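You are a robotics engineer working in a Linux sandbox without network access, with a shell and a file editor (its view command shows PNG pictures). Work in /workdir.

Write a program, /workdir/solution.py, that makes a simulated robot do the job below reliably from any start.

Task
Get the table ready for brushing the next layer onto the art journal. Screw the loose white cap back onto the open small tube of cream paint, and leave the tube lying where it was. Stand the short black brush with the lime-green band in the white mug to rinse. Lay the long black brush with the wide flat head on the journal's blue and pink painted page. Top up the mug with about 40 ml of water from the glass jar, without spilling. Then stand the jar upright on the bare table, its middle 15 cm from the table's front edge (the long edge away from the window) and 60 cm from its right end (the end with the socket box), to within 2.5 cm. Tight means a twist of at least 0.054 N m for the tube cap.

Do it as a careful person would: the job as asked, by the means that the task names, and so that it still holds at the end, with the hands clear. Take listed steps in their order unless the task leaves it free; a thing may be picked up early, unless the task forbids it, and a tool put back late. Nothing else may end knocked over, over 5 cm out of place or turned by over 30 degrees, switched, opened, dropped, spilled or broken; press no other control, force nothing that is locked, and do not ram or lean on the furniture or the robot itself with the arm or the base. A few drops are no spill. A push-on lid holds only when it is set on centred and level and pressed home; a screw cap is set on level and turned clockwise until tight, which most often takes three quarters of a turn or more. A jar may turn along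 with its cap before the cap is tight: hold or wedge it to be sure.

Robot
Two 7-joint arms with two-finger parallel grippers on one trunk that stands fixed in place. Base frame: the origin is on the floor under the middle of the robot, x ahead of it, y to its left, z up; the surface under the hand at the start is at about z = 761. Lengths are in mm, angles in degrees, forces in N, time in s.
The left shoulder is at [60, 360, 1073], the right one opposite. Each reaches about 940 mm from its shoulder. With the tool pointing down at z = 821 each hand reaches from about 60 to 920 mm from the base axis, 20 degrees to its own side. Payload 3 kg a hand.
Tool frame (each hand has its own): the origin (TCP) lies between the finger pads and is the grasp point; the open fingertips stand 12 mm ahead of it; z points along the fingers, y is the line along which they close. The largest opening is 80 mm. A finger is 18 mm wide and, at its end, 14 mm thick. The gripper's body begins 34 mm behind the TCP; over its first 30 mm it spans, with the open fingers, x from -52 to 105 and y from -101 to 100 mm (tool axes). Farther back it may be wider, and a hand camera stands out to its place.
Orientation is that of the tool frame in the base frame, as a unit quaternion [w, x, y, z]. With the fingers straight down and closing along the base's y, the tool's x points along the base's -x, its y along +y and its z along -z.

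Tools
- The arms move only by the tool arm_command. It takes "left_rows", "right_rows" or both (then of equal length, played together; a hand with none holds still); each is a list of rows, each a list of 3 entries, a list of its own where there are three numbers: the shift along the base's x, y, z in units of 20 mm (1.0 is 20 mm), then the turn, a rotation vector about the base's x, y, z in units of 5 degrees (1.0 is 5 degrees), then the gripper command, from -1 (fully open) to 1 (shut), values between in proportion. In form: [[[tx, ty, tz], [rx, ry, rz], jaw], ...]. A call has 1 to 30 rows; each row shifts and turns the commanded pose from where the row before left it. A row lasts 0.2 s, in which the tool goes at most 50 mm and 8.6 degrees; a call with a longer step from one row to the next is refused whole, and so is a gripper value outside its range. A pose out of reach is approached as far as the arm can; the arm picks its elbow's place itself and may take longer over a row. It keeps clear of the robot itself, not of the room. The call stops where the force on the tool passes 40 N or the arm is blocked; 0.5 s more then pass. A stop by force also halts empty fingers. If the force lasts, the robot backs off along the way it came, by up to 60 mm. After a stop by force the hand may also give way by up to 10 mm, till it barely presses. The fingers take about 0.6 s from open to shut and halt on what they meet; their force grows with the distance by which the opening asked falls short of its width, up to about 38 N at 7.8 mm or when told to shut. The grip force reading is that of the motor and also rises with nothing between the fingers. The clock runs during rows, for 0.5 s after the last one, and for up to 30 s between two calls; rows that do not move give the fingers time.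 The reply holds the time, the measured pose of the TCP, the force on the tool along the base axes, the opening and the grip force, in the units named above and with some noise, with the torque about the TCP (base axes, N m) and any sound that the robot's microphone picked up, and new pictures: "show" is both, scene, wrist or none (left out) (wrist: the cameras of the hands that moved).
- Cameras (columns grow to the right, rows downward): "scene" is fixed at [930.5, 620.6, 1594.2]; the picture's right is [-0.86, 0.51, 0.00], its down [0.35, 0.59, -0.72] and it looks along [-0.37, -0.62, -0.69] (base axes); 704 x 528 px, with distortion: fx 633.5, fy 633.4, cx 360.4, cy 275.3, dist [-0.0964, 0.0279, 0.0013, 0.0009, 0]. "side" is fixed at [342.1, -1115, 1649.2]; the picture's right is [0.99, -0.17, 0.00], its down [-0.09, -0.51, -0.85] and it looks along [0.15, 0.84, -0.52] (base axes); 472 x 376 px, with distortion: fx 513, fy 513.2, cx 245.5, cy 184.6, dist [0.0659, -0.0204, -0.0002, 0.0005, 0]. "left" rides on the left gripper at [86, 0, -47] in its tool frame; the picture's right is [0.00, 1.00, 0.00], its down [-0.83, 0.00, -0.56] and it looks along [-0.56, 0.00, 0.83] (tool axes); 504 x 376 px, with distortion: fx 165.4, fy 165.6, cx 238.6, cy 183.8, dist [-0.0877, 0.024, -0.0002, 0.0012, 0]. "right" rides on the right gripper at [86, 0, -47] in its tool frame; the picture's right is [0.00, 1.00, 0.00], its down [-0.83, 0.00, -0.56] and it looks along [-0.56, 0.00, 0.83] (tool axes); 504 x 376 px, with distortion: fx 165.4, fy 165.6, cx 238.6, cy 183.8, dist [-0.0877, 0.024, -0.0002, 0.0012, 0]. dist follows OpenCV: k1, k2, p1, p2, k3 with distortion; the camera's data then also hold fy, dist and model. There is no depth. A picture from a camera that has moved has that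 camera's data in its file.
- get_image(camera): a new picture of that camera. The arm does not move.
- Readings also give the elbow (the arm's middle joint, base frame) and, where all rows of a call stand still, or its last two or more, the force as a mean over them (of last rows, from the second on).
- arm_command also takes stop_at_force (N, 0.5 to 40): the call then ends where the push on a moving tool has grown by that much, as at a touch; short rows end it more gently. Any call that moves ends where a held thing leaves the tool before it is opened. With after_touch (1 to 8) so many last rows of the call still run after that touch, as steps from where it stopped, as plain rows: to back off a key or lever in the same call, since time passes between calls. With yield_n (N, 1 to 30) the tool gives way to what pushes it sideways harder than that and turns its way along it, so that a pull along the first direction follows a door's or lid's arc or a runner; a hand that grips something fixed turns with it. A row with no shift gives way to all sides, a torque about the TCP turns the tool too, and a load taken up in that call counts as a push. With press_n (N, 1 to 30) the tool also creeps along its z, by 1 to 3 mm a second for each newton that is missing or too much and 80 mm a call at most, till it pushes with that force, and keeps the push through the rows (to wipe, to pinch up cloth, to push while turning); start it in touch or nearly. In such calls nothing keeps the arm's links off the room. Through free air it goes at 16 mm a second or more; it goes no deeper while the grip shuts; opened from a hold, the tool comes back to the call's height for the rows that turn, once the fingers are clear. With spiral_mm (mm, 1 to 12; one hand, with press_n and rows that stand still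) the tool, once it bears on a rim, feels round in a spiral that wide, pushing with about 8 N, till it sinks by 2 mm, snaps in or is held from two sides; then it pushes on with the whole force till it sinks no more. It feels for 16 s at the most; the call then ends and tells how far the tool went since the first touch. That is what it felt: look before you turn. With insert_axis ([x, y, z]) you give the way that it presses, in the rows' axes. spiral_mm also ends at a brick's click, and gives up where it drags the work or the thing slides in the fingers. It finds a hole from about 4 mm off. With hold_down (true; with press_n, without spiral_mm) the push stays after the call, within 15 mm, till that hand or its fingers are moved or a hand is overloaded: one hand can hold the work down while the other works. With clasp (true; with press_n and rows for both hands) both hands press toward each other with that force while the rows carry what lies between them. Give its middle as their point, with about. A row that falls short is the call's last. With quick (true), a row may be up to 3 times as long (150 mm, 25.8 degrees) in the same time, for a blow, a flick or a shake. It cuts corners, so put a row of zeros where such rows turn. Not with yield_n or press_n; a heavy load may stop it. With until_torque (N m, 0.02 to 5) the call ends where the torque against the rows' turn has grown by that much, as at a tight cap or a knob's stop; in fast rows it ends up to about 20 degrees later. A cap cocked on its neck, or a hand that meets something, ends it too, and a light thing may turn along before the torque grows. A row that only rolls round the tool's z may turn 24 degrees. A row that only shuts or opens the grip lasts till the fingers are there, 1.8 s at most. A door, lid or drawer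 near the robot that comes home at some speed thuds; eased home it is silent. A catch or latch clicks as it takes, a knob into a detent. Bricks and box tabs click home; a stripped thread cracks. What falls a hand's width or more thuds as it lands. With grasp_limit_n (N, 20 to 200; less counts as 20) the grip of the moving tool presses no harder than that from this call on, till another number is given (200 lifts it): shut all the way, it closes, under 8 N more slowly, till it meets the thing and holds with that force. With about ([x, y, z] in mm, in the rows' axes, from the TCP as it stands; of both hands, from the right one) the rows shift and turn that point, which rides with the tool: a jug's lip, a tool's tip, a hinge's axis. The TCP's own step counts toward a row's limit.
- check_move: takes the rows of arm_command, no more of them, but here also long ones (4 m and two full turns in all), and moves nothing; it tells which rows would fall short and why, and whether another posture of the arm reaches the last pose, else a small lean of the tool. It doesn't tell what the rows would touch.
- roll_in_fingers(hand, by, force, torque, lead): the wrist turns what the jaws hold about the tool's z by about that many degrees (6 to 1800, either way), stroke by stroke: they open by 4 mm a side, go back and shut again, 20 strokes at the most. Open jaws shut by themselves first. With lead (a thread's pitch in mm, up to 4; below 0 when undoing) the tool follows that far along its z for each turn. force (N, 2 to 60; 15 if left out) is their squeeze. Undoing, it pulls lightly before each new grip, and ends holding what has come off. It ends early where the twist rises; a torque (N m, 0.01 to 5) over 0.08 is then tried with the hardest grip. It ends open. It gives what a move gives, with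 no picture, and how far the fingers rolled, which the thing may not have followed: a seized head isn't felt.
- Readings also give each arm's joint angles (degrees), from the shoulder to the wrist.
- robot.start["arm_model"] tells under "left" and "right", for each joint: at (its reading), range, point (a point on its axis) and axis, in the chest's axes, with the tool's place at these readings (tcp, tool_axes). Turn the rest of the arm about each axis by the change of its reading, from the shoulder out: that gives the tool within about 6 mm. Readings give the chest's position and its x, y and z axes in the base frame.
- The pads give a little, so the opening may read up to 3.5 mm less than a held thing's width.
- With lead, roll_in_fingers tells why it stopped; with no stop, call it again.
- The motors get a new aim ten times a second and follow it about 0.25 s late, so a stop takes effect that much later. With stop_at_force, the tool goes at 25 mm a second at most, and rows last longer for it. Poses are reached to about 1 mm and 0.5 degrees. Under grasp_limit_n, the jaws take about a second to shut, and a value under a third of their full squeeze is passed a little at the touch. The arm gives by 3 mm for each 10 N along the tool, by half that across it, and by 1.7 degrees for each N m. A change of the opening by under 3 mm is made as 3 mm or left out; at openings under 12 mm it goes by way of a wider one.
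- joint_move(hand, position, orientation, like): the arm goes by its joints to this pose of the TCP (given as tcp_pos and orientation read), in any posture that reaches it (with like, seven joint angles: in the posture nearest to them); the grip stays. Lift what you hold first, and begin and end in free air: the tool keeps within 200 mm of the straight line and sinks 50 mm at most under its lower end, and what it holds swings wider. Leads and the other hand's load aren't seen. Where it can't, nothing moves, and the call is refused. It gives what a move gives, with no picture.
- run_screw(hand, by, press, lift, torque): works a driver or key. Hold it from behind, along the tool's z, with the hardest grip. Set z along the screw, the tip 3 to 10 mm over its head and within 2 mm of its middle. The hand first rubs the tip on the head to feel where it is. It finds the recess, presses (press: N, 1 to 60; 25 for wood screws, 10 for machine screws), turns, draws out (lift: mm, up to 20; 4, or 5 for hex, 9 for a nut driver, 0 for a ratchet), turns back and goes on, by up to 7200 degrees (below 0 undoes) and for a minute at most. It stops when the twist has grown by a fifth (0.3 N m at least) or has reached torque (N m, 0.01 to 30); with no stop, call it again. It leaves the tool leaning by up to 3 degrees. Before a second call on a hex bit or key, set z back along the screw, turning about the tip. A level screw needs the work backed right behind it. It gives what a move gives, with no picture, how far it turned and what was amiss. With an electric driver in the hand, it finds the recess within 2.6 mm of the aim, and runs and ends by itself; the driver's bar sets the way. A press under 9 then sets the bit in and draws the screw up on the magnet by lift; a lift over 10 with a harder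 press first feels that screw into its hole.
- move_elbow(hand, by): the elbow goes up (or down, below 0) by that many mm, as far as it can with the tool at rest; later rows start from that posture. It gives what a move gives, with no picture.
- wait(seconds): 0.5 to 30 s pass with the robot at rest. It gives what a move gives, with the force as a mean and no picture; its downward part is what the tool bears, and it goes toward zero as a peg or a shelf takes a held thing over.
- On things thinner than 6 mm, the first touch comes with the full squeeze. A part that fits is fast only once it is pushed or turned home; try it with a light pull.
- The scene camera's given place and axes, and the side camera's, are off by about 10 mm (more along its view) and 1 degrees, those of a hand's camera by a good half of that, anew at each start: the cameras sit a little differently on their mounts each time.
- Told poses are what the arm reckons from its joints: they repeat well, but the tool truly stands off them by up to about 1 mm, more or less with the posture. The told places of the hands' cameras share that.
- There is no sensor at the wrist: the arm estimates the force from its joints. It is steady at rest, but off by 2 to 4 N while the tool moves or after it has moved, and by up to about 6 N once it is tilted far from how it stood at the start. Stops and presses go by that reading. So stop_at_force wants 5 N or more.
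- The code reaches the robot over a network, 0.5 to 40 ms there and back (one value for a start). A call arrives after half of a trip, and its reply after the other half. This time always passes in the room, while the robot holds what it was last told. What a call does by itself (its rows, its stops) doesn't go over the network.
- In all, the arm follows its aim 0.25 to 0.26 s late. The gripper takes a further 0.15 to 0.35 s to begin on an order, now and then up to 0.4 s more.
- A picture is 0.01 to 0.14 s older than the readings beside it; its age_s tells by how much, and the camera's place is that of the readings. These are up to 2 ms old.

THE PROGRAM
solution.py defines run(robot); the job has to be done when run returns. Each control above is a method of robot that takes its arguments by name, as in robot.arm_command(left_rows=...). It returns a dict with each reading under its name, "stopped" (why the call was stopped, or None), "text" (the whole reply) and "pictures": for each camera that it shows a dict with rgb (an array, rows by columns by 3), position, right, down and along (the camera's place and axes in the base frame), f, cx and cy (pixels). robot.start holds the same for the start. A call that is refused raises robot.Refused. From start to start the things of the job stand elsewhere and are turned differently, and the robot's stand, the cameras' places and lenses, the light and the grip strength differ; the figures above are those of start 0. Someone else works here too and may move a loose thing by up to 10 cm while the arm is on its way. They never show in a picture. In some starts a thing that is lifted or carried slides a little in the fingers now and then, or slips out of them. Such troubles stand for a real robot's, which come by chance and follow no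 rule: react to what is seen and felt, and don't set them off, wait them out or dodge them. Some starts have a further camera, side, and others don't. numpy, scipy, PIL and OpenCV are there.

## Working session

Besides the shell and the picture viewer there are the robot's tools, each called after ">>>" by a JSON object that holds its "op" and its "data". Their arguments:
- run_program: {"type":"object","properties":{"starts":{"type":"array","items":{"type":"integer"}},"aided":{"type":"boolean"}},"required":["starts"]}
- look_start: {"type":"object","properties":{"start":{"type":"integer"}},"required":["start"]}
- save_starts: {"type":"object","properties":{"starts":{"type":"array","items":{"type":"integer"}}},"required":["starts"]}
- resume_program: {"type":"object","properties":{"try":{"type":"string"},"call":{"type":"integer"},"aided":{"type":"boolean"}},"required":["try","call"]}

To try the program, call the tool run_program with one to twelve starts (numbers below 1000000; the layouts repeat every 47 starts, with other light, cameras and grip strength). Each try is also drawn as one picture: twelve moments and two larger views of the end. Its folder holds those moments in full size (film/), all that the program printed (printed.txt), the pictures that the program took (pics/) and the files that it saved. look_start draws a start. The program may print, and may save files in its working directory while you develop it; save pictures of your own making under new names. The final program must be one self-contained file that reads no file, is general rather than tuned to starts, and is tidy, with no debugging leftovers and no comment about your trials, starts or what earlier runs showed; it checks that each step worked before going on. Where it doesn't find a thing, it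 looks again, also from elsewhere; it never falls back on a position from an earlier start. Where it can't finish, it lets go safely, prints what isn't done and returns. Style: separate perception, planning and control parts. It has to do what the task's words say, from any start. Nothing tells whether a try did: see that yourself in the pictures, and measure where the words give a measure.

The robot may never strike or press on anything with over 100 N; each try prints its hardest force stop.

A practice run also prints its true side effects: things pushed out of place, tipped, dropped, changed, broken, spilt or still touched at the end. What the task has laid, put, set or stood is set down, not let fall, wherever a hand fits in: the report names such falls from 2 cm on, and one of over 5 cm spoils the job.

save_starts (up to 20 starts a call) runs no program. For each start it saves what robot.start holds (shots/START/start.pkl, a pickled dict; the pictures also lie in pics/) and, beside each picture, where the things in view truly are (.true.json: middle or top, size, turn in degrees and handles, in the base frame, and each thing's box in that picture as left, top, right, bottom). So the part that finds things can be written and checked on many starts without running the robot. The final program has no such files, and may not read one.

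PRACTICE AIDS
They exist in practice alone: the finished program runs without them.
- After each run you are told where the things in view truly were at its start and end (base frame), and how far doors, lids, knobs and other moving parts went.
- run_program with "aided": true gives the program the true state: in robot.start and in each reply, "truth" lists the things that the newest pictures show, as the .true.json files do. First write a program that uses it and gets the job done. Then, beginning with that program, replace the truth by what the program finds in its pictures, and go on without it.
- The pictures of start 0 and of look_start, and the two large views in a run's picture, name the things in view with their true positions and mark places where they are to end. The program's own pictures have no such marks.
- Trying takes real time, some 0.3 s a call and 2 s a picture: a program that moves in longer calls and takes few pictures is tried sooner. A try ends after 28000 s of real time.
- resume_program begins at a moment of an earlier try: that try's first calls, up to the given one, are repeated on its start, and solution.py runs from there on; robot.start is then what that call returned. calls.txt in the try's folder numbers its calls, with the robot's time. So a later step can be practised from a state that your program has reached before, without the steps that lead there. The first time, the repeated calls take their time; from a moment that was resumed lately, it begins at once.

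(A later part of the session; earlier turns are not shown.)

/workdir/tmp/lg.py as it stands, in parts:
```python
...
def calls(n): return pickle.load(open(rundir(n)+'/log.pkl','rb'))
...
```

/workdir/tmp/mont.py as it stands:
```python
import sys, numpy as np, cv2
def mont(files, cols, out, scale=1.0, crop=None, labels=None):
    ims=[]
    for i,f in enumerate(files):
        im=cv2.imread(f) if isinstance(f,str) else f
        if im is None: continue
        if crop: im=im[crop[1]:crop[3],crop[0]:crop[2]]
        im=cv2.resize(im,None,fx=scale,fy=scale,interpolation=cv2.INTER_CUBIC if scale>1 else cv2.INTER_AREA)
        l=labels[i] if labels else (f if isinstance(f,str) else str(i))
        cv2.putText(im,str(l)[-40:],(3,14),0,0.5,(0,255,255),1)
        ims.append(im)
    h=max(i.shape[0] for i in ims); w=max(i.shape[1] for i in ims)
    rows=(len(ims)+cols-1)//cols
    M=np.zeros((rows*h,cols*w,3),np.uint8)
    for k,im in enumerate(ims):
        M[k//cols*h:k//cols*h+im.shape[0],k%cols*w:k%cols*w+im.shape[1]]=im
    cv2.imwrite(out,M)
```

```bash
cd /workdir; ls; ls runs | tail -20; cat build.sh; cat tmp/lg.py; cat tmp/exp_spill.py; wc src/*.py
```

```text
__pycache__
build.sh
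dev
pics
runs
shots
solution.py
src
start0
tmp
020_start30
021_start30
022_start16
022_start30
023_start47
023_start49
023_start54
023_start56
023_start60
023_start66
024_start0
024_start49
024_start7
025_start0
025_start11
025_start49
025_start5
025_start58
025_start63
025_start7
#!/bin/bash
cd /workdir
PARTS="src/p1_geometry.py src/p2a.py src/p2b.py src/p2c.py src/p2d.py src/p3_planning.py src/p4_control.py"
case $1 in
 dev) cat $PARTS dev/hooks.py $2 > solution.py;;
 final) cat $PARTS > solution.py;;
esac
python -m py_compile solution.py && wc -l solution.py
import pickle,sys,glob,numpy as np
sys.path.insert(0,'/workdir/tmp')
from mont import mont
def rundir(n):
    n=str(n).split('_'); return glob.glob(f'/workdir/runs/{int(n[0]):03d}_'+(f'start{n[1]}' if len(n)>1 else '*'))[0]
def looks(n): return pickle.load(open(rundir(n)+'/looks.pkl','rb'))
def calls(n): return pickle.load(open(rundir(n)+'/log.pkl','rb'))
def log(n,a=0,b=9999,side='left',thing=None):
    for c,name,k,r in calls(n):
        if a<=c<=b and name not in('get_image','wait'):
            t=[(x['centre'],x['yaw'],x['tilt']) for x in r.get('truth') or [] if thing and thing in x['name'] and 'tilt' in x and 'bristles' not in x['name']]
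            print(c,name[:5],r.get('t'),r.get(side+'_tcp_pos'),'w',r.get(side+'_grip_width'),r.get(side+'_grip_force'),'F',r.get(side+'_ft_force'),(r.get('stopped') or '')[:30],*t)
def track(n,thing):
    o=None
    for c,name,k,r in calls(n):
        for x in r.get('truth') or []:
            if x['name']==thing:
                s=(x['centre'],x['yaw'],x['tilt'])
                if s!=o: print(c,name[:5],r.get('t'),*s)
                o=s
def index(n):
    print(' '.join(f"{i}:{l['call']}{l['side'][0]}-{l['where'][-1][:9]}" for i,l in enumerate(looks(n))))
def sheet(n,sel,cols=3,scale=1,crop=None,out='/workdir/tmp/m1.png'):
    L=looks(n); L=[L[i] for i in sel] if not callable(sel) else [l for l in L if sel(l)]
    mont([np.ascontiguousarray(l['pic']['rgb'][:,:,::-1]) for l in L],cols,out,scale,crop,[f"{l['call']} {l['side'][0]} {l['where'][-1]}" for l in L])
from scipy.spatial.transform import Rotation as Rot
def inhand(n,side,thing,a=0,b=9999):
    for c,name,k,r in calls(n):
        if a<=c<=b and name not in('get_image',):
            for x in r.get('truth') or []:
                if x['name']==thing:
                    R=Rot.from_quat(np.roll(r[side+'_orientation'],-1)).as_matrix(); p=np.array(r[side+'_tcp_pos'])
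                    print(c,name[:5],r['t'],p,'in hand',(R.T@(np.array(x['centre'])-p)).round(1),'tilt',x['tilt'],'yaw',x['yaw'],'w',r[side+'_grip_width'],'F',r[side+'_ft_force'],'T',r[side+'_wrist_torque'])
def _run(robot):
    global print
    job=Job(robot); import builtins; print=lambda *a,**k: None; job.survey(); print=builtins.print; scene=job.scene
    if plan_pouring(job.arms, scene) is None:
        job.put_jar_at_goal(job.fetch("jar", lambda: plan_jar_fetching(job.arms, scene), 55, 68)[0])
    hand, route = job.fetch("jar", lambda: plan_pouring(job.arms, scene), 64, 76)
    hand.glide(route.poses["beside"], shift=18.0, spin=4.0)
    volume=job.water_in_hand(hand)
    off=-heading(route.notes["direction"])*85+UP*15
    def holding(tilts, **where):
        return shifted(tipped_jar(scene, route.notes["direction"], np.array(tilts), hand.load.held, route.notes["aside"], **where),off)
    tilts = pouring_tilts(volume, 40)
    hand.glide(holding(LEANING_TILT, **LEANING), shift=12.0, spin=3.0)
    hand.glide(*holding(np.linspace(LEANING_TILT, tilts[0], 3)[1:]), shift=10.0, spin=2.5)
    hand.load.held = find_held_jar(job.look(hand), hand.load.held)
    tl=lambda: round(np.degrees(np.arccos((hand.pose@np.linalg.inv(hand.load.held))[2,2])),2)
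    a=tl(); hand.play(holding(tilts[1:])); b=tl()
    hand.glide(*holding(np.linspace(tilts[0], LEANING_TILT, 3)[:2]), holding(LEANING_TILT, **LEANING), shift=12.0, spin=4.0)
    hand.glide(route.poses["beside"], shift=18.0, spin=4.0)
    v2=job.water_in_hand(hand)
    print('RES',route.side,round(volume,1),round(v2,1),round(volume-v2,1),'tilt0',tilts[0].round(2),a,b,'peak',tilts.max().round(2),'pitch',round(np.degrees(np.arccos(-route.notes['held'][2,2]))))
    hand.glide(route.poses["lifted"], shift=18.0, spin=4.0); job.water_in_hand(hand)
   189    791   6442 src/p1_geometry.py
   159   1009   8532 src/p2a.py
   263   1693  12994 src/p2b.py
    96    687   5608 src/p2c.py
   139    915   7600 src/p2d.py
   705   4746  39061 src/p3_planning.py
   534   2439  25288 src/p4_control.py
  2085  12280 105525 total
```

```bash
cd /workdir; cat src/p4_control.py
```

```text
# ======================================================================================
# Control
# ======================================================================================

SURVEY_HEIGHT = 245.0
SURVEY = {"left": [(410, 250, 0, -20, 0), (560, 110, -45, -12, 0), (650, 350, -20, -12, 0), (740, 110, 35, -10, 0),
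                   (800, 200, 20, 25, 180)],
          "right": [(400, -190, 0, -22, 0), (400, -450, -80, -10, 0), (640, -330, -20, -12, 0), (570, -70, 45, -12, 0),
                    (760, -90, 70, -5, 0), (800, -260, 0, 25, 180)]}
SECOND_SURVEY = {"left": [(380, 420, -30, -15, 0), (400, 60, -20, -25, 0), (620, 230, 40, -20, 0), (760, 300, -40, 0, 0),
                          (790, 50, -15, 20, 180)],
                 "right": [(380, -330, 30, -15, 0), (520, -520, -20, -20, 0), (560, -200, -30, -20, 0), (740, -420, 40, 0, 0),
                           (800, -130, 15, 20, 180)]}
ATTEMPTS, TRIES = 10, 5
GENTLE_GRIP, FULL_GRIP = 20, 200
POUR_TOLERANCE = 9.0


class Mishap(Exception):
    """Something went otherwise than planned; the step may be tried again."""


class Refusal(Mishap):
    """The robot did not accept a call, and nothing has moved."""


@dataclass
class Load:
    """What a hand holds: its name, its width and where it sits in the hand."""
    name: str
    width: float
    held: np.ndarray = None


class Hand:
    """One arm with its gripper and camera."""

    def __init__(self, robot, readings, side):
        self.robot, self.readings, self.side = robot, readings, side
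        chest = pose(readings["chest position"], np.transpose(readings["chest axes"]))
        self.arm = Arm(readings["arm_model"][side], chest, side)
        self.jaw = -1.0
        self.load = None
        self.parked = False

    def reading(self, name):
        return np.asarray(self.readings[f"{self.side}_{name}"], float)

    @property
    def pose(self):
        return pose(self.reading("tcp_pos"), Rotation.from_quat(np.roll(self.reading("orientation"), -1)).as_matrix())

    @property
    def posture(self):
        return np.radians(self.reading("joint angles"))

    @property
    def width(self):
        return float(self.reading("grip_width"))

    def call(self, control, **arguments):
        try:
            reply = getattr(self.robot, control)(**arguments)
        except self.robot.Refused as refusal:
            raise Refusal(f"{control} was refused: {refusal}") from refusal
        self.readings.update(reply)
        self.check_load(reply["stopped"] or "")
        return reply

    def check_load(self, stopped=""):
        if self.load and (self.width < 0.6 * self.load.width - 1 or "left the tool" in stopped and self.side in stopped):
            name, self.load = self.load.name, None
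            raise Mishap(f"the {name} slipped out of the fingers")

    def command(self, rows, **options):
        return self.call("arm_command", **{f"{self.side}_rows": rows}, **options)["stopped"]

    def stay(self, count, **options):
        return self.command([[[0, 0, 0], [0, 0, 0], self.jaw]] * count, **options)

    def play(self, poses, **options):
        """Goes through the poses, one in each row; gives the reason if it was stopped."""
        self.parked = False
        poses = np.array([self.pose, *poses])
        rows = [[(shift / 20).tolist(), (spin / 5).tolist(), self.jaw] for shift, spin in zip(*difference(poses[:-1], poses[1:]))]
        for first in range(0, len(rows), 30):
            stopped = self.command(rows[first:first + 30], **options)
            if stopped:
                return stopped
        return None

    def glide(self, *goals, shift=45.0, spin=8.0):
        """Goes along straight lines through the goals, by at most this shift and spin in a row."""
        stopped = self.play(eased_steps([self.pose, *goals], shift, spin))
        miss, twist = map(np.linalg.norm, difference(self.pose, goals[-1]))
        if stopped or miss > 12 or twist > 5:
            raise Mishap(stopped or f"the {self.side} hand fell short of its goal")

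    def feel(self, goal, slow, force=6.0):
        """Goes to the goal, slowly for the last part, and stops at a touch. Gives the distance that was left."""
        shift = difference(self.pose, goal)[0]
        stages = [(shifted(goal, -unit(shift) * slow), 5.0)] if np.linalg.norm(shift) > slow + 3 else []
        for stage, step in stages + [(goal, 1.5)]:
            if self.play(eased_steps([self.pose, stage], step, 2.0), stop_at_force=force):
                break
        return float(difference(self.pose, goal)[0] @ unit(shift))

    def move_joints(self, goal, posture=None):
        self.parked = False
        posture = self.arm.postures(goal[None])[0][0] if posture is None else posture
        stopped = self.call("joint_move", hand=self.side, position=goal[:3, 3].tolist(), like=np.degrees(posture).tolist(),
                            orientation=np.roll(Rotation.from_matrix(goal[:3, :3]).as_quat(), 1).tolist())["stopped"]
        if stopped:
            raise Mishap(stopped)

    def swing(self, goal, posture=None):
        """Goes by the joints to a pose at travel height; where there is no direct way, by the parking pose."""
        try:
            self.move_joints(goal, posture)
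        except Refusal:
            self.move_joints(parking_pose(self.arm))
            self.move_joints(goal, posture)

    def open(self, width):
        self.load, self.jaw = None, float(np.clip(1 - width / 40, -1, 1))
        self.stay(3)

    def shut(self, limit=GENTLE_GRIP):
        self.jaw = 1.0
        if self.stay(3, grasp_limit_n=limit):
            self.stay(3)

    def rise(self):
        """Goes up clear of all things, straight or else away from the shoulder, then to travel height."""
        for slant in (0.0, 0.4):
            here = self.pose
            if here[2, 3] < TABLE + TRAVEL_HEIGHT - 20:
                outward = heading(yaw_of(here[:3, 3] - self.arm.shoulder))
                clear = shifted(here, (UP + slant * outward) * max(0.0, TABLE + 220 - here[2, 3]))
                self.play(eased_steps([here, clear, overhead(self.arm, clear, TABLE + TRAVEL_HEIGHT)], 45.0, 8.0))
            if self.pose[2, 3] > TABLE + TRAVEL_HEIGHT - 60:
                return
        raise Mishap(f"the {self.side} hand could not rise")

    def park(self):
        if not self.parked:
            self.rise()
            self.swing(parking_pose(self.arm))
            self.parked = True

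    def picture(self, pause):
        self.call("wait", seconds=pause)
        return self.robot.get_image(camera=self.side)["pictures"][self.side]


class Job:
    """The steps of the task. Each checks its result, and can be begun anew after a mishap."""

    def __init__(self, robot):
        readings = dict(robot.start)
        self.hands = {side: Hand(robot, readings, side) for side in SIDES}
        self.arms = {side: hand.arm for side, hand in self.hands.items()}
        self.scene = Scene()
        self.sight = Sight(self.scene)
        self.tube_home = None
        self.first_volume = None

    def persist(self, step):
        """Tries a step until it is done; after a mishap all is put down and the table is surveyed again."""
        for attempt in range(ATTEMPTS):
            try:
                if attempt or not self.scene.things:
                    self.put_all_down()
                    self.survey()
                step()
                return True
            except Mishap as mishap:
                print(f"trouble: {mishap}")
        return False

    def finish(self):
        """Leaves both hands empty and clear of the table."""
        for _ in range(TRIES):
            try:
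                self.put_all_down()
                for hand in self.hands.values():
                    hand.park()
                return
            except Mishap as mishap:
                print(f"trouble: {mishap}")

    def put_all_down(self):
        ways = {"cap": self.put_cap_down, "tube": self.put_tube_home, "jar": self.put_jar_at_goal,
                "short brush": self.lay_brush_aside, "long brush": self.lay_brush_aside}
        for hand in (self.hands["right"], self.hands["left"]):
            if hand.load:
                ways[hand.load.name](hand)

    # ---- looking and getting there

    def look(self, hand, pause=0.5):
        picture = hand.picture(pause)
        view = self.sight.view(hand.side, picture, hand.pose, hand.width)
        if hand.load and hand.load.name in BRUSH_LENGTH:
            view.blank(carried(hand.pose, brush_hull(hand.load.name, hand.load.held)))
        return view

    def survey(self):
        views = []
        for tour in (SURVEY, SECOND_SURVEY):
            for side, stops in tour.items():
                views += self.look_around(self.hands[side], stops)
            missing = self.sight.take_in(views)
            if not missing:
                return
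        raise Mishap("not found: " + ", ".join(missing))

    def look_around(self, hand, stops):
        self.make_way_for(hand)
        views = []
        for x, y, yaw, pitch, roll in stops:
            goal = pose([x, y, TABLE + SURVEY_HEIGHT], tool_axes(yaw, pitch, roll))
            if not views or roll:
                hand.rise()
                hand.swing(overhead(hand.arm, goal, TABLE + TRAVEL_HEIGHT))
            if not views:
                hand.open(80)
            hand.glide(goal)
            views.append(self.look(hand))
        return views

    def make_way_for(self, hand):
        for other in self.hands.values():
            if other is not hand and not other.load:
                other.park()

    def enter(self, route, name):
        """Brings the route's hand to the first pose of the route, in the planned posture."""
        if route is None:
            raise Mishap(f"there is no safe way for the {name}")
        hand = self.hands[route.side]
        self.make_way_for(hand)
        hand.rise()
        hand.swing(route.poses["entry"], route.postures["entry"])
        return hand

    def close_in(self, name, plan):
        """Comes down to just over a thing, looking on the way; plans anew if something has been moved.

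        Gives the hand, the route and the shift and turn by which the thing was found off its planned place.
        """
        for _ in range(TRIES):
            planned, route = dict(self.scene.things), plan()
            hand, views = self.enter(route, name), []
            if not hand.load:
                hand.open(route.opening)
            for stage in [stage for stage in ("entry", "above", "near") if stage in route.poses]:
                if views:
                    hand.glide(route.poses[stage])
                views.append(self.look(hand))
                if not self.sight.follow(name, views):
                    raise Mishap(f"the {name} is no longer where it was")
                if any(spot.differs(planned[other]) for other, spot in self.scene.things.items()):
                    break
            else:
                return hand, route, displacement(name, planned[name], self.scene.things[name])
        raise Mishap(f"the {name} could not be approached")

    def fetch(self, name, plan, least, most):
        """Takes a round thing or the tube, checks its width and lifts it; gives the hand and its route."""
        hand, route, correction = self.close_in(name, plan)
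        near, final, lifted = (correction @ route.poses[stage] for stage in ("near", "final", "lifted"))
        hand.glide(near, between(near, final, 0.2), shift=15.0)
        if hand.feel(final, slow=6) > 3:
            hand.glide(near, shift=15.0)
            raise Mishap(f"the fingers met something on the way to the {name}")
        hand.shut()
        width = hand.width
        if not least < width < most:
            hand.open(route.opening)
            hand.glide(near, shift=15.0)
            raise Mishap(f"the fingers closed to {width:.0f} mm on the {name}")
        if name == "jar":
            hand.shut(FULL_GRIP)
        spot, hand.load = self.scene.things.pop(name), Load(name, width, route.notes.get("held"))
        if name == "tube" and self.tube_home is None:
            self.tube_home = spot
        hand.glide(lifted, shift=10.0)
        return hand, route

    def confirm(self, name, hand, expected, reach, views):
        """Checks that a thing that has been let go is seen where it should be."""
        self.scene.things[name] = expected
        if not self.sight.follow(name, views) or self.scene.things[name].distance(expected) > reach:
            raise Mishap(f"the {name} is not where it was put")

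    # ---- the cap

    def cap_tube(self):
        scene, turner, holder = self.scene, self.hands["right"], self.hands["left"]
        if scene.capped:
            if scene.things["tube"].differs(self.tube_home, 12, 10):
                self.shift_tube_home()
            return
        if self.tube_home is not None and plan_tube_grip(holder.arm, scene) is None:
            self.shift_tube_home()
        _, route = self.fetch("cap", lambda: plan_cap_grip(turner.arm, scene), 30, 38)
        turner.glide(route.poses["waiting"], shift=25.0)
        _, route = self.fetch("tube", lambda: plan_tube_grip(holder.arm, scene), 30, 46)
        turner.check_load()
        holder.glide(*(route.poses[stage] for stage in ("turned", "tipped", "shown")), shift=20.0, spin=5.0)
        self.set_cap_on_neck(turner, holder)
        self.screw_on(turner, holder)
        self.put_tube_home(holder)

    def set_cap_on_neck(self, turner, holder):
        """Looks at the neck from three sides and lowers the cap onto it."""
        guess = carried(holder.pose, NECK_IN_HAND[None])[0]
        stops, views = neck_viewpoints(guess), []
        turner.glide(shifted(turner.pose, UP * (stops[0, 2, 3] + 25 - turner.pose[2, 3])), shifted(stops[0], UP * 25), shift=30.0)
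        for stop in stops:
            turner.glide(stop)
            views.append(self.look(turner))
        holder.check_load()
        neck = find_neck(views, guess)
        if neck is None:
            raise Mishap("the tube's neck cannot be made out")
        touching = pose(neck + UP * (CAP_GRIP_HEIGHT - 1.5), CAPPING_AXES)
        turner.glide(shifted(touching, UP * 16), shifted(touching, UP * 7), shift=12.0)
        gap = turner.feel(shifted(touching, -UP * 12), slow=19)
        print("  dbg cap", np.round(neck - guess, 1), round(gap, 1))
        turner.stay(5, press_n=6)

    def screw_on(self, turner, holder):
        cap, height, turner.load = turner.load, turner.pose[2, 3], None
        reply = turner.call("roll_in_fingers", hand=turner.side, by=720, force=20, torque=CAP_TORQUE, lead=CAP_LEAD)
        print("  dbg roll", reply["fingers rolled"], round(height - turner.pose[2, 3], 1), reply["stopped"])
        if "torque" not in (reply["stopped"] or "") or reply["fingers rolled"] < 250:
            turner.call("roll_in_fingers", hand=turner.side, by=-720, force=20, lead=-CAP_LEAD)
            turner.shut()
            turner.load = cap
            turner.glide(shifted(turner.pose, UP * 30), shift=5.0)
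            raise Mishap("the cap did not run down its thread")
        self.scene.capped = True
        turner.open(70)
        turner.glide(shifted(turner.pose, UP * 40))
        holder.check_load()

    def put_cap_down(self, hand):
        waiting = waiting_pose(self.scene)
        height = max(hand.pose[2, 3] + 30, waiting[2, 3])
        hand.glide(shifted(hand.pose, UP * 30), shifted(waiting, UP * (height - waiting[2, 3])), waiting, shift=25.0)
        hand.feel(shifted(waiting, UP * (TABLE + CAP_GRIP_HEIGHT - waiting[2, 3])), slow=10)
        hand.open(56)
        hand.glide(waiting)

    def shift_tube_home(self):
        self.put_tube_home(self.fetch("tube", lambda: plan_tube_shift(self.arms, self.scene, self.tube_home), 30, 46)[0])

    def put_tube_home(self, hand):
        self.make_way_for(hand)
        route = plan_tube_return(hand.arm, self.scene, hand.pose, hand.posture, hand.load.held, self.tube_home)
        if route is None:
            raise Mishap("there is no safe way to lay the tube down")
        hand.glide(*(route.poses[stage] for stage in ("tipped", "turned", "near")), shift=20.0, spin=5.0)
        hand.feel(shifted(route.poses["final"], -UP * 2), slow=16)
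        hand.open(66)
        hand.glide(route.poses["near"], shift=20.0)
        hand.glide(shifted(route.poses["near"], UP * 60))
        self.confirm("tube", hand, self.tube_home, 12, [self.look(hand)])

    # ---- the brushes

    def fetch_brush(self, name, plan):
        """Takes a lying brush. A slanting pinch may only turn it towards the fingers; then it is pinched again."""
        for _ in range(TRIES):
            hand, route, _ = self.close_in(name, plan)
            (grip,), (held,), (to_journal,) = brush_grip(self.scene, name, route.notes["shape"][None])
            self.reach_beside_brush(hand, grip, to_journal)
            height = hand.pose[2, 3]
            hand.shut()
            print("  dbg", name, route.side, route.notes["shape"], "w", hand.width, "rise", round(hand.pose[2, 3] - height, 1))
            if 2.5 < hand.width < 20 and hand.pose[2, 3] - height < 1.5:
                hand.load = Load(name, hand.width, held)
                del self.scene.things[name]
                hand.glide(shifted(hand.pose, UP * 40), shift=12.0)
                return hand
            hand.open(route.opening)
            hand.glide(route.poses["near"], route.poses["above"], shift=20.0)
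            self.sight.follow(name, [self.look(hand)])
        raise Mishap(f"the fingers did not get hold of the {name}")

    @staticmethod
    def reach_beside_brush(hand, grip, to_journal):
        """Lowers the fingertips till they touch; close to the journal, they feel for the gap beside it."""
        for remaining in range(TRIES if to_journal.any() else 0, -1, -1):
            hand.glide(shifted(grip, UP * 22), shifted(grip, UP * 16), shift=12.0)
            gap = hand.feel(shifted(grip, -UP * 4), slow=20, force=5.0) - 4
            print("  dbg gap", round(gap, 1), to_journal.round(1))
            if gap < 3 or not remaining:
                return
            grip = shifted(grip, to_journal * (-1.3 if gap > 7 else 0.9))
            hand.glide(shifted(hand.pose, UP * 10))

    def lay_brush(self, hand, route, correction):
        name = hand.load.name
        near, final = correction @ route.poses["near"], correction @ route.poses["final"]
        hand.glide(near)
        hand.feel(final, slow=14)
        hand.open(route.opening)
        hand.glide(near, shift=20.0)
        hand.glide(shifted(near, UP * 80))
        laid = correction @ frame_of(Spot(*route.notes["middle"][:2], route.notes["yaw"]))
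        self.confirm(name, hand, Spot(*laid[:2, 3], yaw_of(laid[:3, 0])), 30, [self.look(hand)])

    def lay_brush_aside(self, hand):
        route = plan_laying_aside(hand.arm, self.scene, hand.load.name, hand.load.held)
        self.enter(route, hand.load.name).glide(route.poses["above"])
        self.lay_brush(hand, route, np.eye(4))

    def stand_short_brush(self):
        scene = self.scene
        if scene.standing_brush is not None:
            return
        sides = rate_leaning_sides(self.arms, scene)
        if plan_short_brush_grip(self.arms, scene, sides) is None:
            self.lay_brush_aside(self.fetch_brush("short brush", lambda: plan_any_brush_grip(self.arms, scene, "short brush")))
        hand = self.fetch_brush("short brush", lambda: plan_short_brush_grip(self.arms, scene, sides))
        _, route, correction = self.close_in("mug", lambda: plan_standing(hand.arm, scene, hand.load.held, sides))
        near, final, clear, away, aside = (correction @ route.poses[stage] for stage in ("near", "final", "clear", "away", "aside"))
        hand.glide(near)
        gap = hand.feel(final, slow=8)
        print("  dbg stand", route.notes["azimuth"], route.notes["lean"], round(gap, 1), hand.width)
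        if gap > 15:
            hand.glide(near, shift=15.0)
            raise Mishap("the short brush did not go down into the mug")
        hand.open(route.opening)
        hand.glide(clear, shift=8.0)
        views = [self.look(hand)]
        hand.glide(away, aside)
        scene.standing_brush = find_standing_brush(views + [self.look(hand)], scene.things["mug"], 0.48)
        if scene.standing_brush is None:
            raise Mishap("the short brush is not seen in the mug")

    def lay_long_brush(self):
        scene = self.scene
        hand = self.fetch_brush("long brush", lambda: plan_long_brush_grip(self.arms, scene))
        _, route, correction = self.close_in("page", lambda: plan_laying_on_page(hand.arm, scene, hand.load.held))
        self.lay_brush(hand, route, correction)
        route = plan_head_touch(self.arms, scene)
        if route:
            hand = self.enter(route, "long brush")
            hand.open(0)
            hand.glide(route.poses["above"], route.poses["near"])
            print("  dbg touch", round(hand.feel(route.poses["final"], slow=20, force=5.0), 1))
            hand.glide(route.poses["above"], shift=20.0)
            self.confirm("long brush", hand, scene.things["long brush"], 25, [self.look(hand)])

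    # ---- the water

    def pour_and_set_jar(self):
        scene = self.scene
        if plan_pouring(self.arms, scene) is None:
            self.put_jar_at_goal(self.fetch("jar", lambda: plan_jar_fetching(self.arms, scene), 55, 68)[0])
        hand, route = self.fetch("jar", lambda: plan_pouring(self.arms, scene), 64, 76)
        mug = scene.things["mug"]
        for _ in range(3):
            self.sight.follow("mug", [self.look(hand)])
            if scene.things["mug"].distance(mug) > 20:
                raise Mishap("the mug has been moved")
            hand.glide(displacement("mug", mug, scene.things["mug"]) @ route.poses["beside"], shift=18.0, spin=4.0)
            volume = self.water_in_hand(hand)
            self.first_volume = self.first_volume or volume
            owed = POUR_ML - (self.first_volume - volume)
            print("  dbg owed", round(owed, 1), round(volume, 1), route.side)
            if owed < POUR_TOLERANCE:
                break
            self.pour(hand, route, mug, volume, owed)
        self.put_jar_at_goal(hand)

    def water_in_hand(self, hand):
        """How much the held jar holds, from several pictures taken once the water has settled."""
        levels = []
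        for pause in (4.0, 0.6, 0.7):
            view = self.look(hand, pause)
            hand.load.held = find_held_jar(view, hand.load.held)
            levels.append(water_level(view, hand.pose @ np.linalg.inv(hand.load.held)))
        print("  dbg levels", np.round(np.array(levels, float), 1))
        if levels.count(None) > 1:
            raise Mishap("the water in the jar cannot be made out")
        return jar_volume(0.0, np.median([level for level in levels if level]))

    def pour(self, hand, route, planned_mug, volume, amount):
        """Tips the jar to just short of its brim, checks the mug and the grip once more, and pours briskly."""
        def holding(tilts, **where):
            return tipped_jar(self.scene, route.notes["direction"], np.array(tilts), hand.load.held, route.notes["aside"], **where)

        tilts = pouring_tilts(volume, amount)
        hand.glide(holding(LEANING_TILT, **LEANING), shift=12.0, spin=3.0)
        view = self.look(hand)
        if not self.sight.follow("mug", [view]) or self.scene.things["mug"].distance(planned_mug) > 20:
            raise Mishap("the mug has been moved")
        hand.glide(*holding(np.linspace(LEANING_TILT, tilts[0], 3)[1:]), shift=10.0, spin=2.5)
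        hand.load.held = find_held_jar(self.look(hand), hand.load.held)
        stopped = hand.play(holding(tilts[1:]))
        hand.glide(*holding(np.linspace(tilts[0], LEANING_TILT, 3)[:2]), holding(LEANING_TILT, **LEANING), shift=12.0, spin=4.0)
        if stopped:
            raise Mishap(stopped)

    def put_jar_at_goal(self, hand):
        scene = self.scene
        route = plan_jar_setting(hand.arm, scene, hand.pose, hand.posture, hand.load.held, scene.jar_goal)
        if route is None:
            raise Mishap("there is no safe way to set the jar down")
        hand.glide(*(route.poses[stage] for stage in ("level", "midway", "above")), shift=20.0, spin=4.0)
        final = route.poses["final"] @ np.linalg.inv(hand.load.held) @ find_held_jar(self.look(hand), hand.load.held)
        hand.glide(shifted(final, UP * 20), shift=12.0, spin=4.0)
        hand.feel(shifted(final, -UP * 8), slow=18, force=5.0)
        hand.open(80)
        hand.glide(route.poses["clear"], shift=12.0)
        views = [self.look(hand)]
        hand.glide(route.poses["away"])
        self.confirm("jar", hand, scene.jar_goal, 12, views + [self.look(hand)])


def run(robot):
    job = Job(robot)
    steps = {"screw the cap onto the tube": job.cap_tube,
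             "stand the short brush in the mug": job.stand_short_brush,
             "lay the long brush on the page": job.lay_long_brush,
             "top up the mug and stand the jar in its place": job.pour_and_set_jar}
    undone = list(itertools.dropwhile(lambda task: job.persist(steps[task]), steps))
    job.finish()
    print("not done: " + "; ".join(undone) if undone else "all done")
```

```bash
cd /workdir; for s in 0 11 49; do echo == $s; cat runs/025_start$s/printed.txt | tail -8; done; python - <<'E'
import sys; sys.path.insert(0,'tmp')
from lg import *
for n in ['25_0','25_11','25_49']:
    print(n)
    for c,name,k,r in calls(n)[-32:]:
        if name=='arm_command':
            side='left' if 'left_rows' in k else 'right'
            print(c,r['t'],len(k[side+'_rows']),r[side+'_tcp_pos'],r[side+'_joint angles'],r['stopped'], (r.get('text') or '')[:0])
E
```

```text
== 0
  dbg levels [57.6 57.5 57.1]
  dbg levels [57.2 57.2 58. ]
RES right 183.3 181.6 1.7 tilt0 58.18 58.41 58.67 peak 76.98 pitch 90
  dbg levels [57.  57.4 57.3]
cpu 27
== 11
  dbg levels [64.9 65.  64.8]
  dbg levels [61.  60.4 62.8]
RES right 208.7 195.1 13.6 tilt0 55.42 55.29 55.48 peak 74.12 pitch 76
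  dbg levels [60.8 60.8 60.7]
cpu 24
== 49
  dbg levels [60.2 60.1 60.2]
  dbg levels [49.2 48.4 46.4]
RES left 191.8 152.7 39.0 tilt0 57.27 57.35 57.08 peak 76.07 pitch 90
  dbg levels [49.  49.2 49.2]
cpu 38
25_0
57 102.6 10 [862.4, -33.7, 846.5] [42.8, 70.7, -28.2, 63.7, -131.7, 37.7, -11.6] None 
58 104.3 6 [866.9, -33.7, 845.0] [42.0, 71.8, -27.9, 61.7, -131.3, 37.1, -12.3] None 
59 106.4 3 [866.8, -33.2, 845.0] [42.0, 71.8, -28.0, 61.7, -131.3, 37.1, -12.4] None 
60 107.6 3 [867.2, -33.4, 845.0] [41.9, 71.9, -28.0, 61.5, -131.2, 37.1, -12.6] None 
61 109.3 6 [867.7, -33.6, 878.5] [42.8, 67.6, -28.7, 64.6, -131.9, 35.3, -12.1] None 
62 110.8 5 [858.9, -24.4, 878.8] [44.1, 66.0, -29.8, 68.1, -152.7, 35.9, 5.3] None 
69 120.4 9 [834.7, -65.6, 911.7] [49.8, 57.5, -37.2, 78.4, -160.2, 24.6, -2.2] None 
70 124.9 20 [838.0, -49.2, 917.4] [49.6, 85.8, -77.5, 36.6, -133.4, -24.5, -20.3] None 
73 126.8 13 [838.1, -49.4, 917.9] [47.9, 87.2, -80.8, 32.8, -130.9, -26.9, -19.5] None 
74 130.3 15 [834.0, -63.5, 912.4] [45.5, 54.9, -31.1, 78.7, -158.4, 25.3, -10.2] None 
75 132.4 8 [859.4, -25.6, 878.1] [40.1, 64.2, -23.6, 68.7, -155.0, 37.6, 1.6] None 
82 141.1 5 [868.2, -31.9, 879.1] [39.5, 66.1, -22.9, 64.9, -135.4, 37.6, -14.8] None 
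25_11
57 96.8 10 [807.2, -264.7, 847.0] [13.8, 45.0, -3.4, 98.8, -145.1, 42.9, -18.1] None 
58 98.7 7 [812.9, -266.8, 845.3] [13.6, 45.9, -3.6, 97.4, -145.1, 42.7, -18.6] None 
59 100.7 3 [812.9, -266.0, 845.5] [13.7, 45.9, -3.7, 97.2, -144.7, 42.3, -19.2] None 
60 101.8 3 [812.9, -266.0, 845.5] [13.7, 45.9, -3.7, 97.2, -144.7, 42.3, -19.2] None 
61 103.5 6 [813.3, -266.9, 877.9] [13.6, 41.9, -3.9, 98.8, -144.0, 40.1, -20.2] None 
62 108.4 22 [835.5, 88.3, 881.3] [27.1, 68.9, 7.5, 52.2, -126.7, 29.5, -51.0] None 
69 117.8 9 [798.7, 119.6, 913.3] [24.2, 61.7, 13.5, 60.0, -117.2, 22.7, -46.7] None 
70 122.3 20 [810.2, 107.5, 918.3] [11.0, 69.1, 28.8, 56.7, -87.0, 6.1, -63.5] None 
73 126.5 13 [809.5, 107.2, 917.4] [10.6, 69.3, 29.4, 56.7, -89.1, 6.1, -61.9] None 
74 130.1 15 [800.1, 119.1, 911.7] [24.7, 61.9, 12.8, 59.7, -115.4, 22.8, -47.5] None 
75 132.2 8 [835.7, 88.6, 878.5] [28.1, 69.4, 5.4, 51.4, -125.4, 28.6, -50.8] None 
82 144.0 22 [813.1, -266.3, 878.5] [15.7, 42.1, -6.3, 98.6, -143.6, 39.5, -19.7] None 
25_49
58 110.8 10 [681.6, -265.5, 846.9] [44.9, 70.0, 5.6, 59.6, -149.3, 46.1, -28.1] None 
59 112.5 6 [687.4, -267.1, 845.4] [44.6, 71.7, 5.6, 56.7, -149.2, 44.8, -28.7] None 
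60 114.3 3 [687.3, -267.3, 845.7] [44.7, 71.7, 5.6, 56.7, -149.1, 44.8, -28.9] None 
61 115.9 3 [687.3, -267.3, 845.7] [44.7, 71.7, 5.6, 56.7, -149.1, 44.8, -28.9] None 
62 117.6 6 [687.0, -267.6, 879.1] [44.6, 66.7, 5.4, 60.7, -147.5, 43.9, -29.8] None 
63 120.7 13 [774.0, -109.7, 878.7] [36.3, 59.6, 1.4, 73.6, -144.1, 49.5, -26.3] None 
70 130.0 9 [735.3, -137.5, 912.8] [34.0, 51.6, 7.5, 79.5, -136.6, 41.9, -19.3] None 
71 134.5 20 [746.4, -124.8, 916.0] [21.5, 53.8, 16.7, 72.2, -132.2, 17.4, -1.9] None 
74 138.8 13 [746.0, -126.0, 917.4] [22.1, 53.5, 16.1, 72.5, -130.4, 18.0, -3.0] None 
75 142.4 15 [736.3, -137.1, 909.5] [33.2, 52.1, 8.4, 79.3, -137.5, 41.9, -19.2] None 
76 144.3 7 [774.6, -110.6, 879.6] [36.1, 59.8, 1.8, 73.3, -144.3, 49.8, -26.2] None 
83 154.3 12 [686.0, -266.9, 878.7] [45.1, 66.5, 4.7, 61.0, -147.0, 44.1, -29.7] None 
```

```bash
cd /workdir; grep -n "^def \|^class " src/p3_planning.py; sed -n '/^def jar_volume/,$p' src/p3_planning.py
```

```text
17:def box_points(low, high, spacing):
32:def finger_points(opening):
42:class Arm:
109:class Relief:
183:class Options:
228:class Route:
238:def entries(table, index):
242:def feasible_routes(options, relief, posture=None, batches=4, size=60):
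273:def eased_steps(path, shift, spin):
284:def parking_pose(arm):
289:def overhead(arm, poses, height):
300:def descent(arm, final, approach):
306:def cheapest(route_lists):
310:def with_sequel(routes, kind_of, sequel):
325:def posture_kind(route, stage):
329:def waiting_pose(scene):
334:def neck_viewpoints(neck):
340:def plan_cap_grip(arm, scene):
350:def tube_grip(scene, tube):
354:def tube_transfer(level, other, round_about):
365:def tube_options(arm, poses, cost, held):
372:def plan_tube_grip(arm, scene):
384:def plan_tube_return(arm, scene, start, posture, held, home):
393:def plan_tube_shift(arms, scene, home):
406:def brush_grip(scene, name, shape):
429:def brush_opening(skew):
433:def brush_grip_options(arm, scene, name, from_tip, cost_of, skew):
443:def rod_points(ends):
447:def brush_hull(name, held):
452:def plan_laying(arm, scene, name, held, middles, yaws, cost):
468:def plan_laying_aside(arm, scene, name, held):
477:def plan_laying_on_page(arm, scene, held):
485:def plan_head_touch(arms, scene):
498:def leaning_brush(scene, azimuth, lean):
505:def standing_options(arm, scene, held, azimuth_costs):
525:def plan_standing(arm, scene, held, azimuth_costs, relief=None):
530:def plan_brush_grip(arms, scene, name, from_tip, cost_of, sequel, skews=(0.0,)):
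539:def plan_short_brush_grip(arms, scene, azimuth_costs):
546:def plan_any_brush_grip(arms, scene, name):
552:def plan_long_brush_grip(arms, scene):
557:def jar_grips(yaw, pitch):
563:def tipped_jar(scene, direction, tilt, in_jar, aside, back=14.0, least=20.0):
578:def pouring_options(arm, scene):
603:def with_jar_setting(arms, scene, routes, last):
609:def pouring_routes(arms, scene, relief, **search):
613:def plan_pouring(arms, scene):
617:def fetching_routes(arms, scene, relief):
629:def plan_jar_fetching(arms, scene):
633:def leaning_costs(scene, routes, count):
647:def rate_leaning_sides(arms, scene, count=12):
657:def plan_jar_setting(arm, scene, start, posture, in_jar, goal):
674:def jar_volume(tilt, surface):
682:def brimful(tilt):
687:def brim_tilt(volume):
691:def poured(volume, tilts):
700:def pouring_tilts(volume, amount):
def jar_volume(tilt, surface):
    """What the tilted jar holds below a level surface, given by its height over the middle of the base."""
    z = np.linspace(JAR_BORE[0][0], JAR_HEIGHT, 250)
    radius, tilt = np.interp(z, *np.transpose(JAR_BORE)), np.radians(max(tilt, 0.01))
    cut = ((z * np.cos(tilt) - surface) / np.sin(tilt) / radius).clip(-1, 1)
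    return float((radius ** 2 * (np.arccos(cut) - cut * np.sqrt(1 - cut ** 2))).mean() * (z[-1] - z[0]) / 1000)


def brimful(tilt):
    """What the jar holds at this tilt with the water just at the lip."""
    return jar_volume(tilt, JAR_HEIGHT * np.cos(np.radians(tilt)) - JAR_BORE[-1][1] * np.sin(np.radians(tilt)))


def brim_tilt(volume):
    return brentq(lambda tilt: brimful(tilt) - np.clip(volume, 15, brimful(15)), 10, 100)


def poured(volume, tilts):
    """What runs out while the jar goes through the tilts, one in each row; the flow grows with the square of the excess."""
    left = volume
    for tilt in tilts:
        excess = max(0.0, left - brimful(tilt) - WEIR_HOLDS_BACK)
        left -= excess - excess / (1 + WEIR_RATE * excess)
    return volume - left


def pouring_tilts(volume, amount):
    """The tilt to start from, then one for each row of a brisk pour; a slow trickle would run down the glass."""
    rising, brim = np.array([-10, -4.5, 2.5]), brim_tilt(volume)
    envelope = np.r_[rising, [10.5] * int(amount / 6 + 1.5), rising[::-1]]
    peaks = np.arange(3, 10.6, 0.1)
    return min((brim + envelope.clip(None, peak) for peak in peaks), key=lambda tilts: abs(poured(volume, tilts) - amount))
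```

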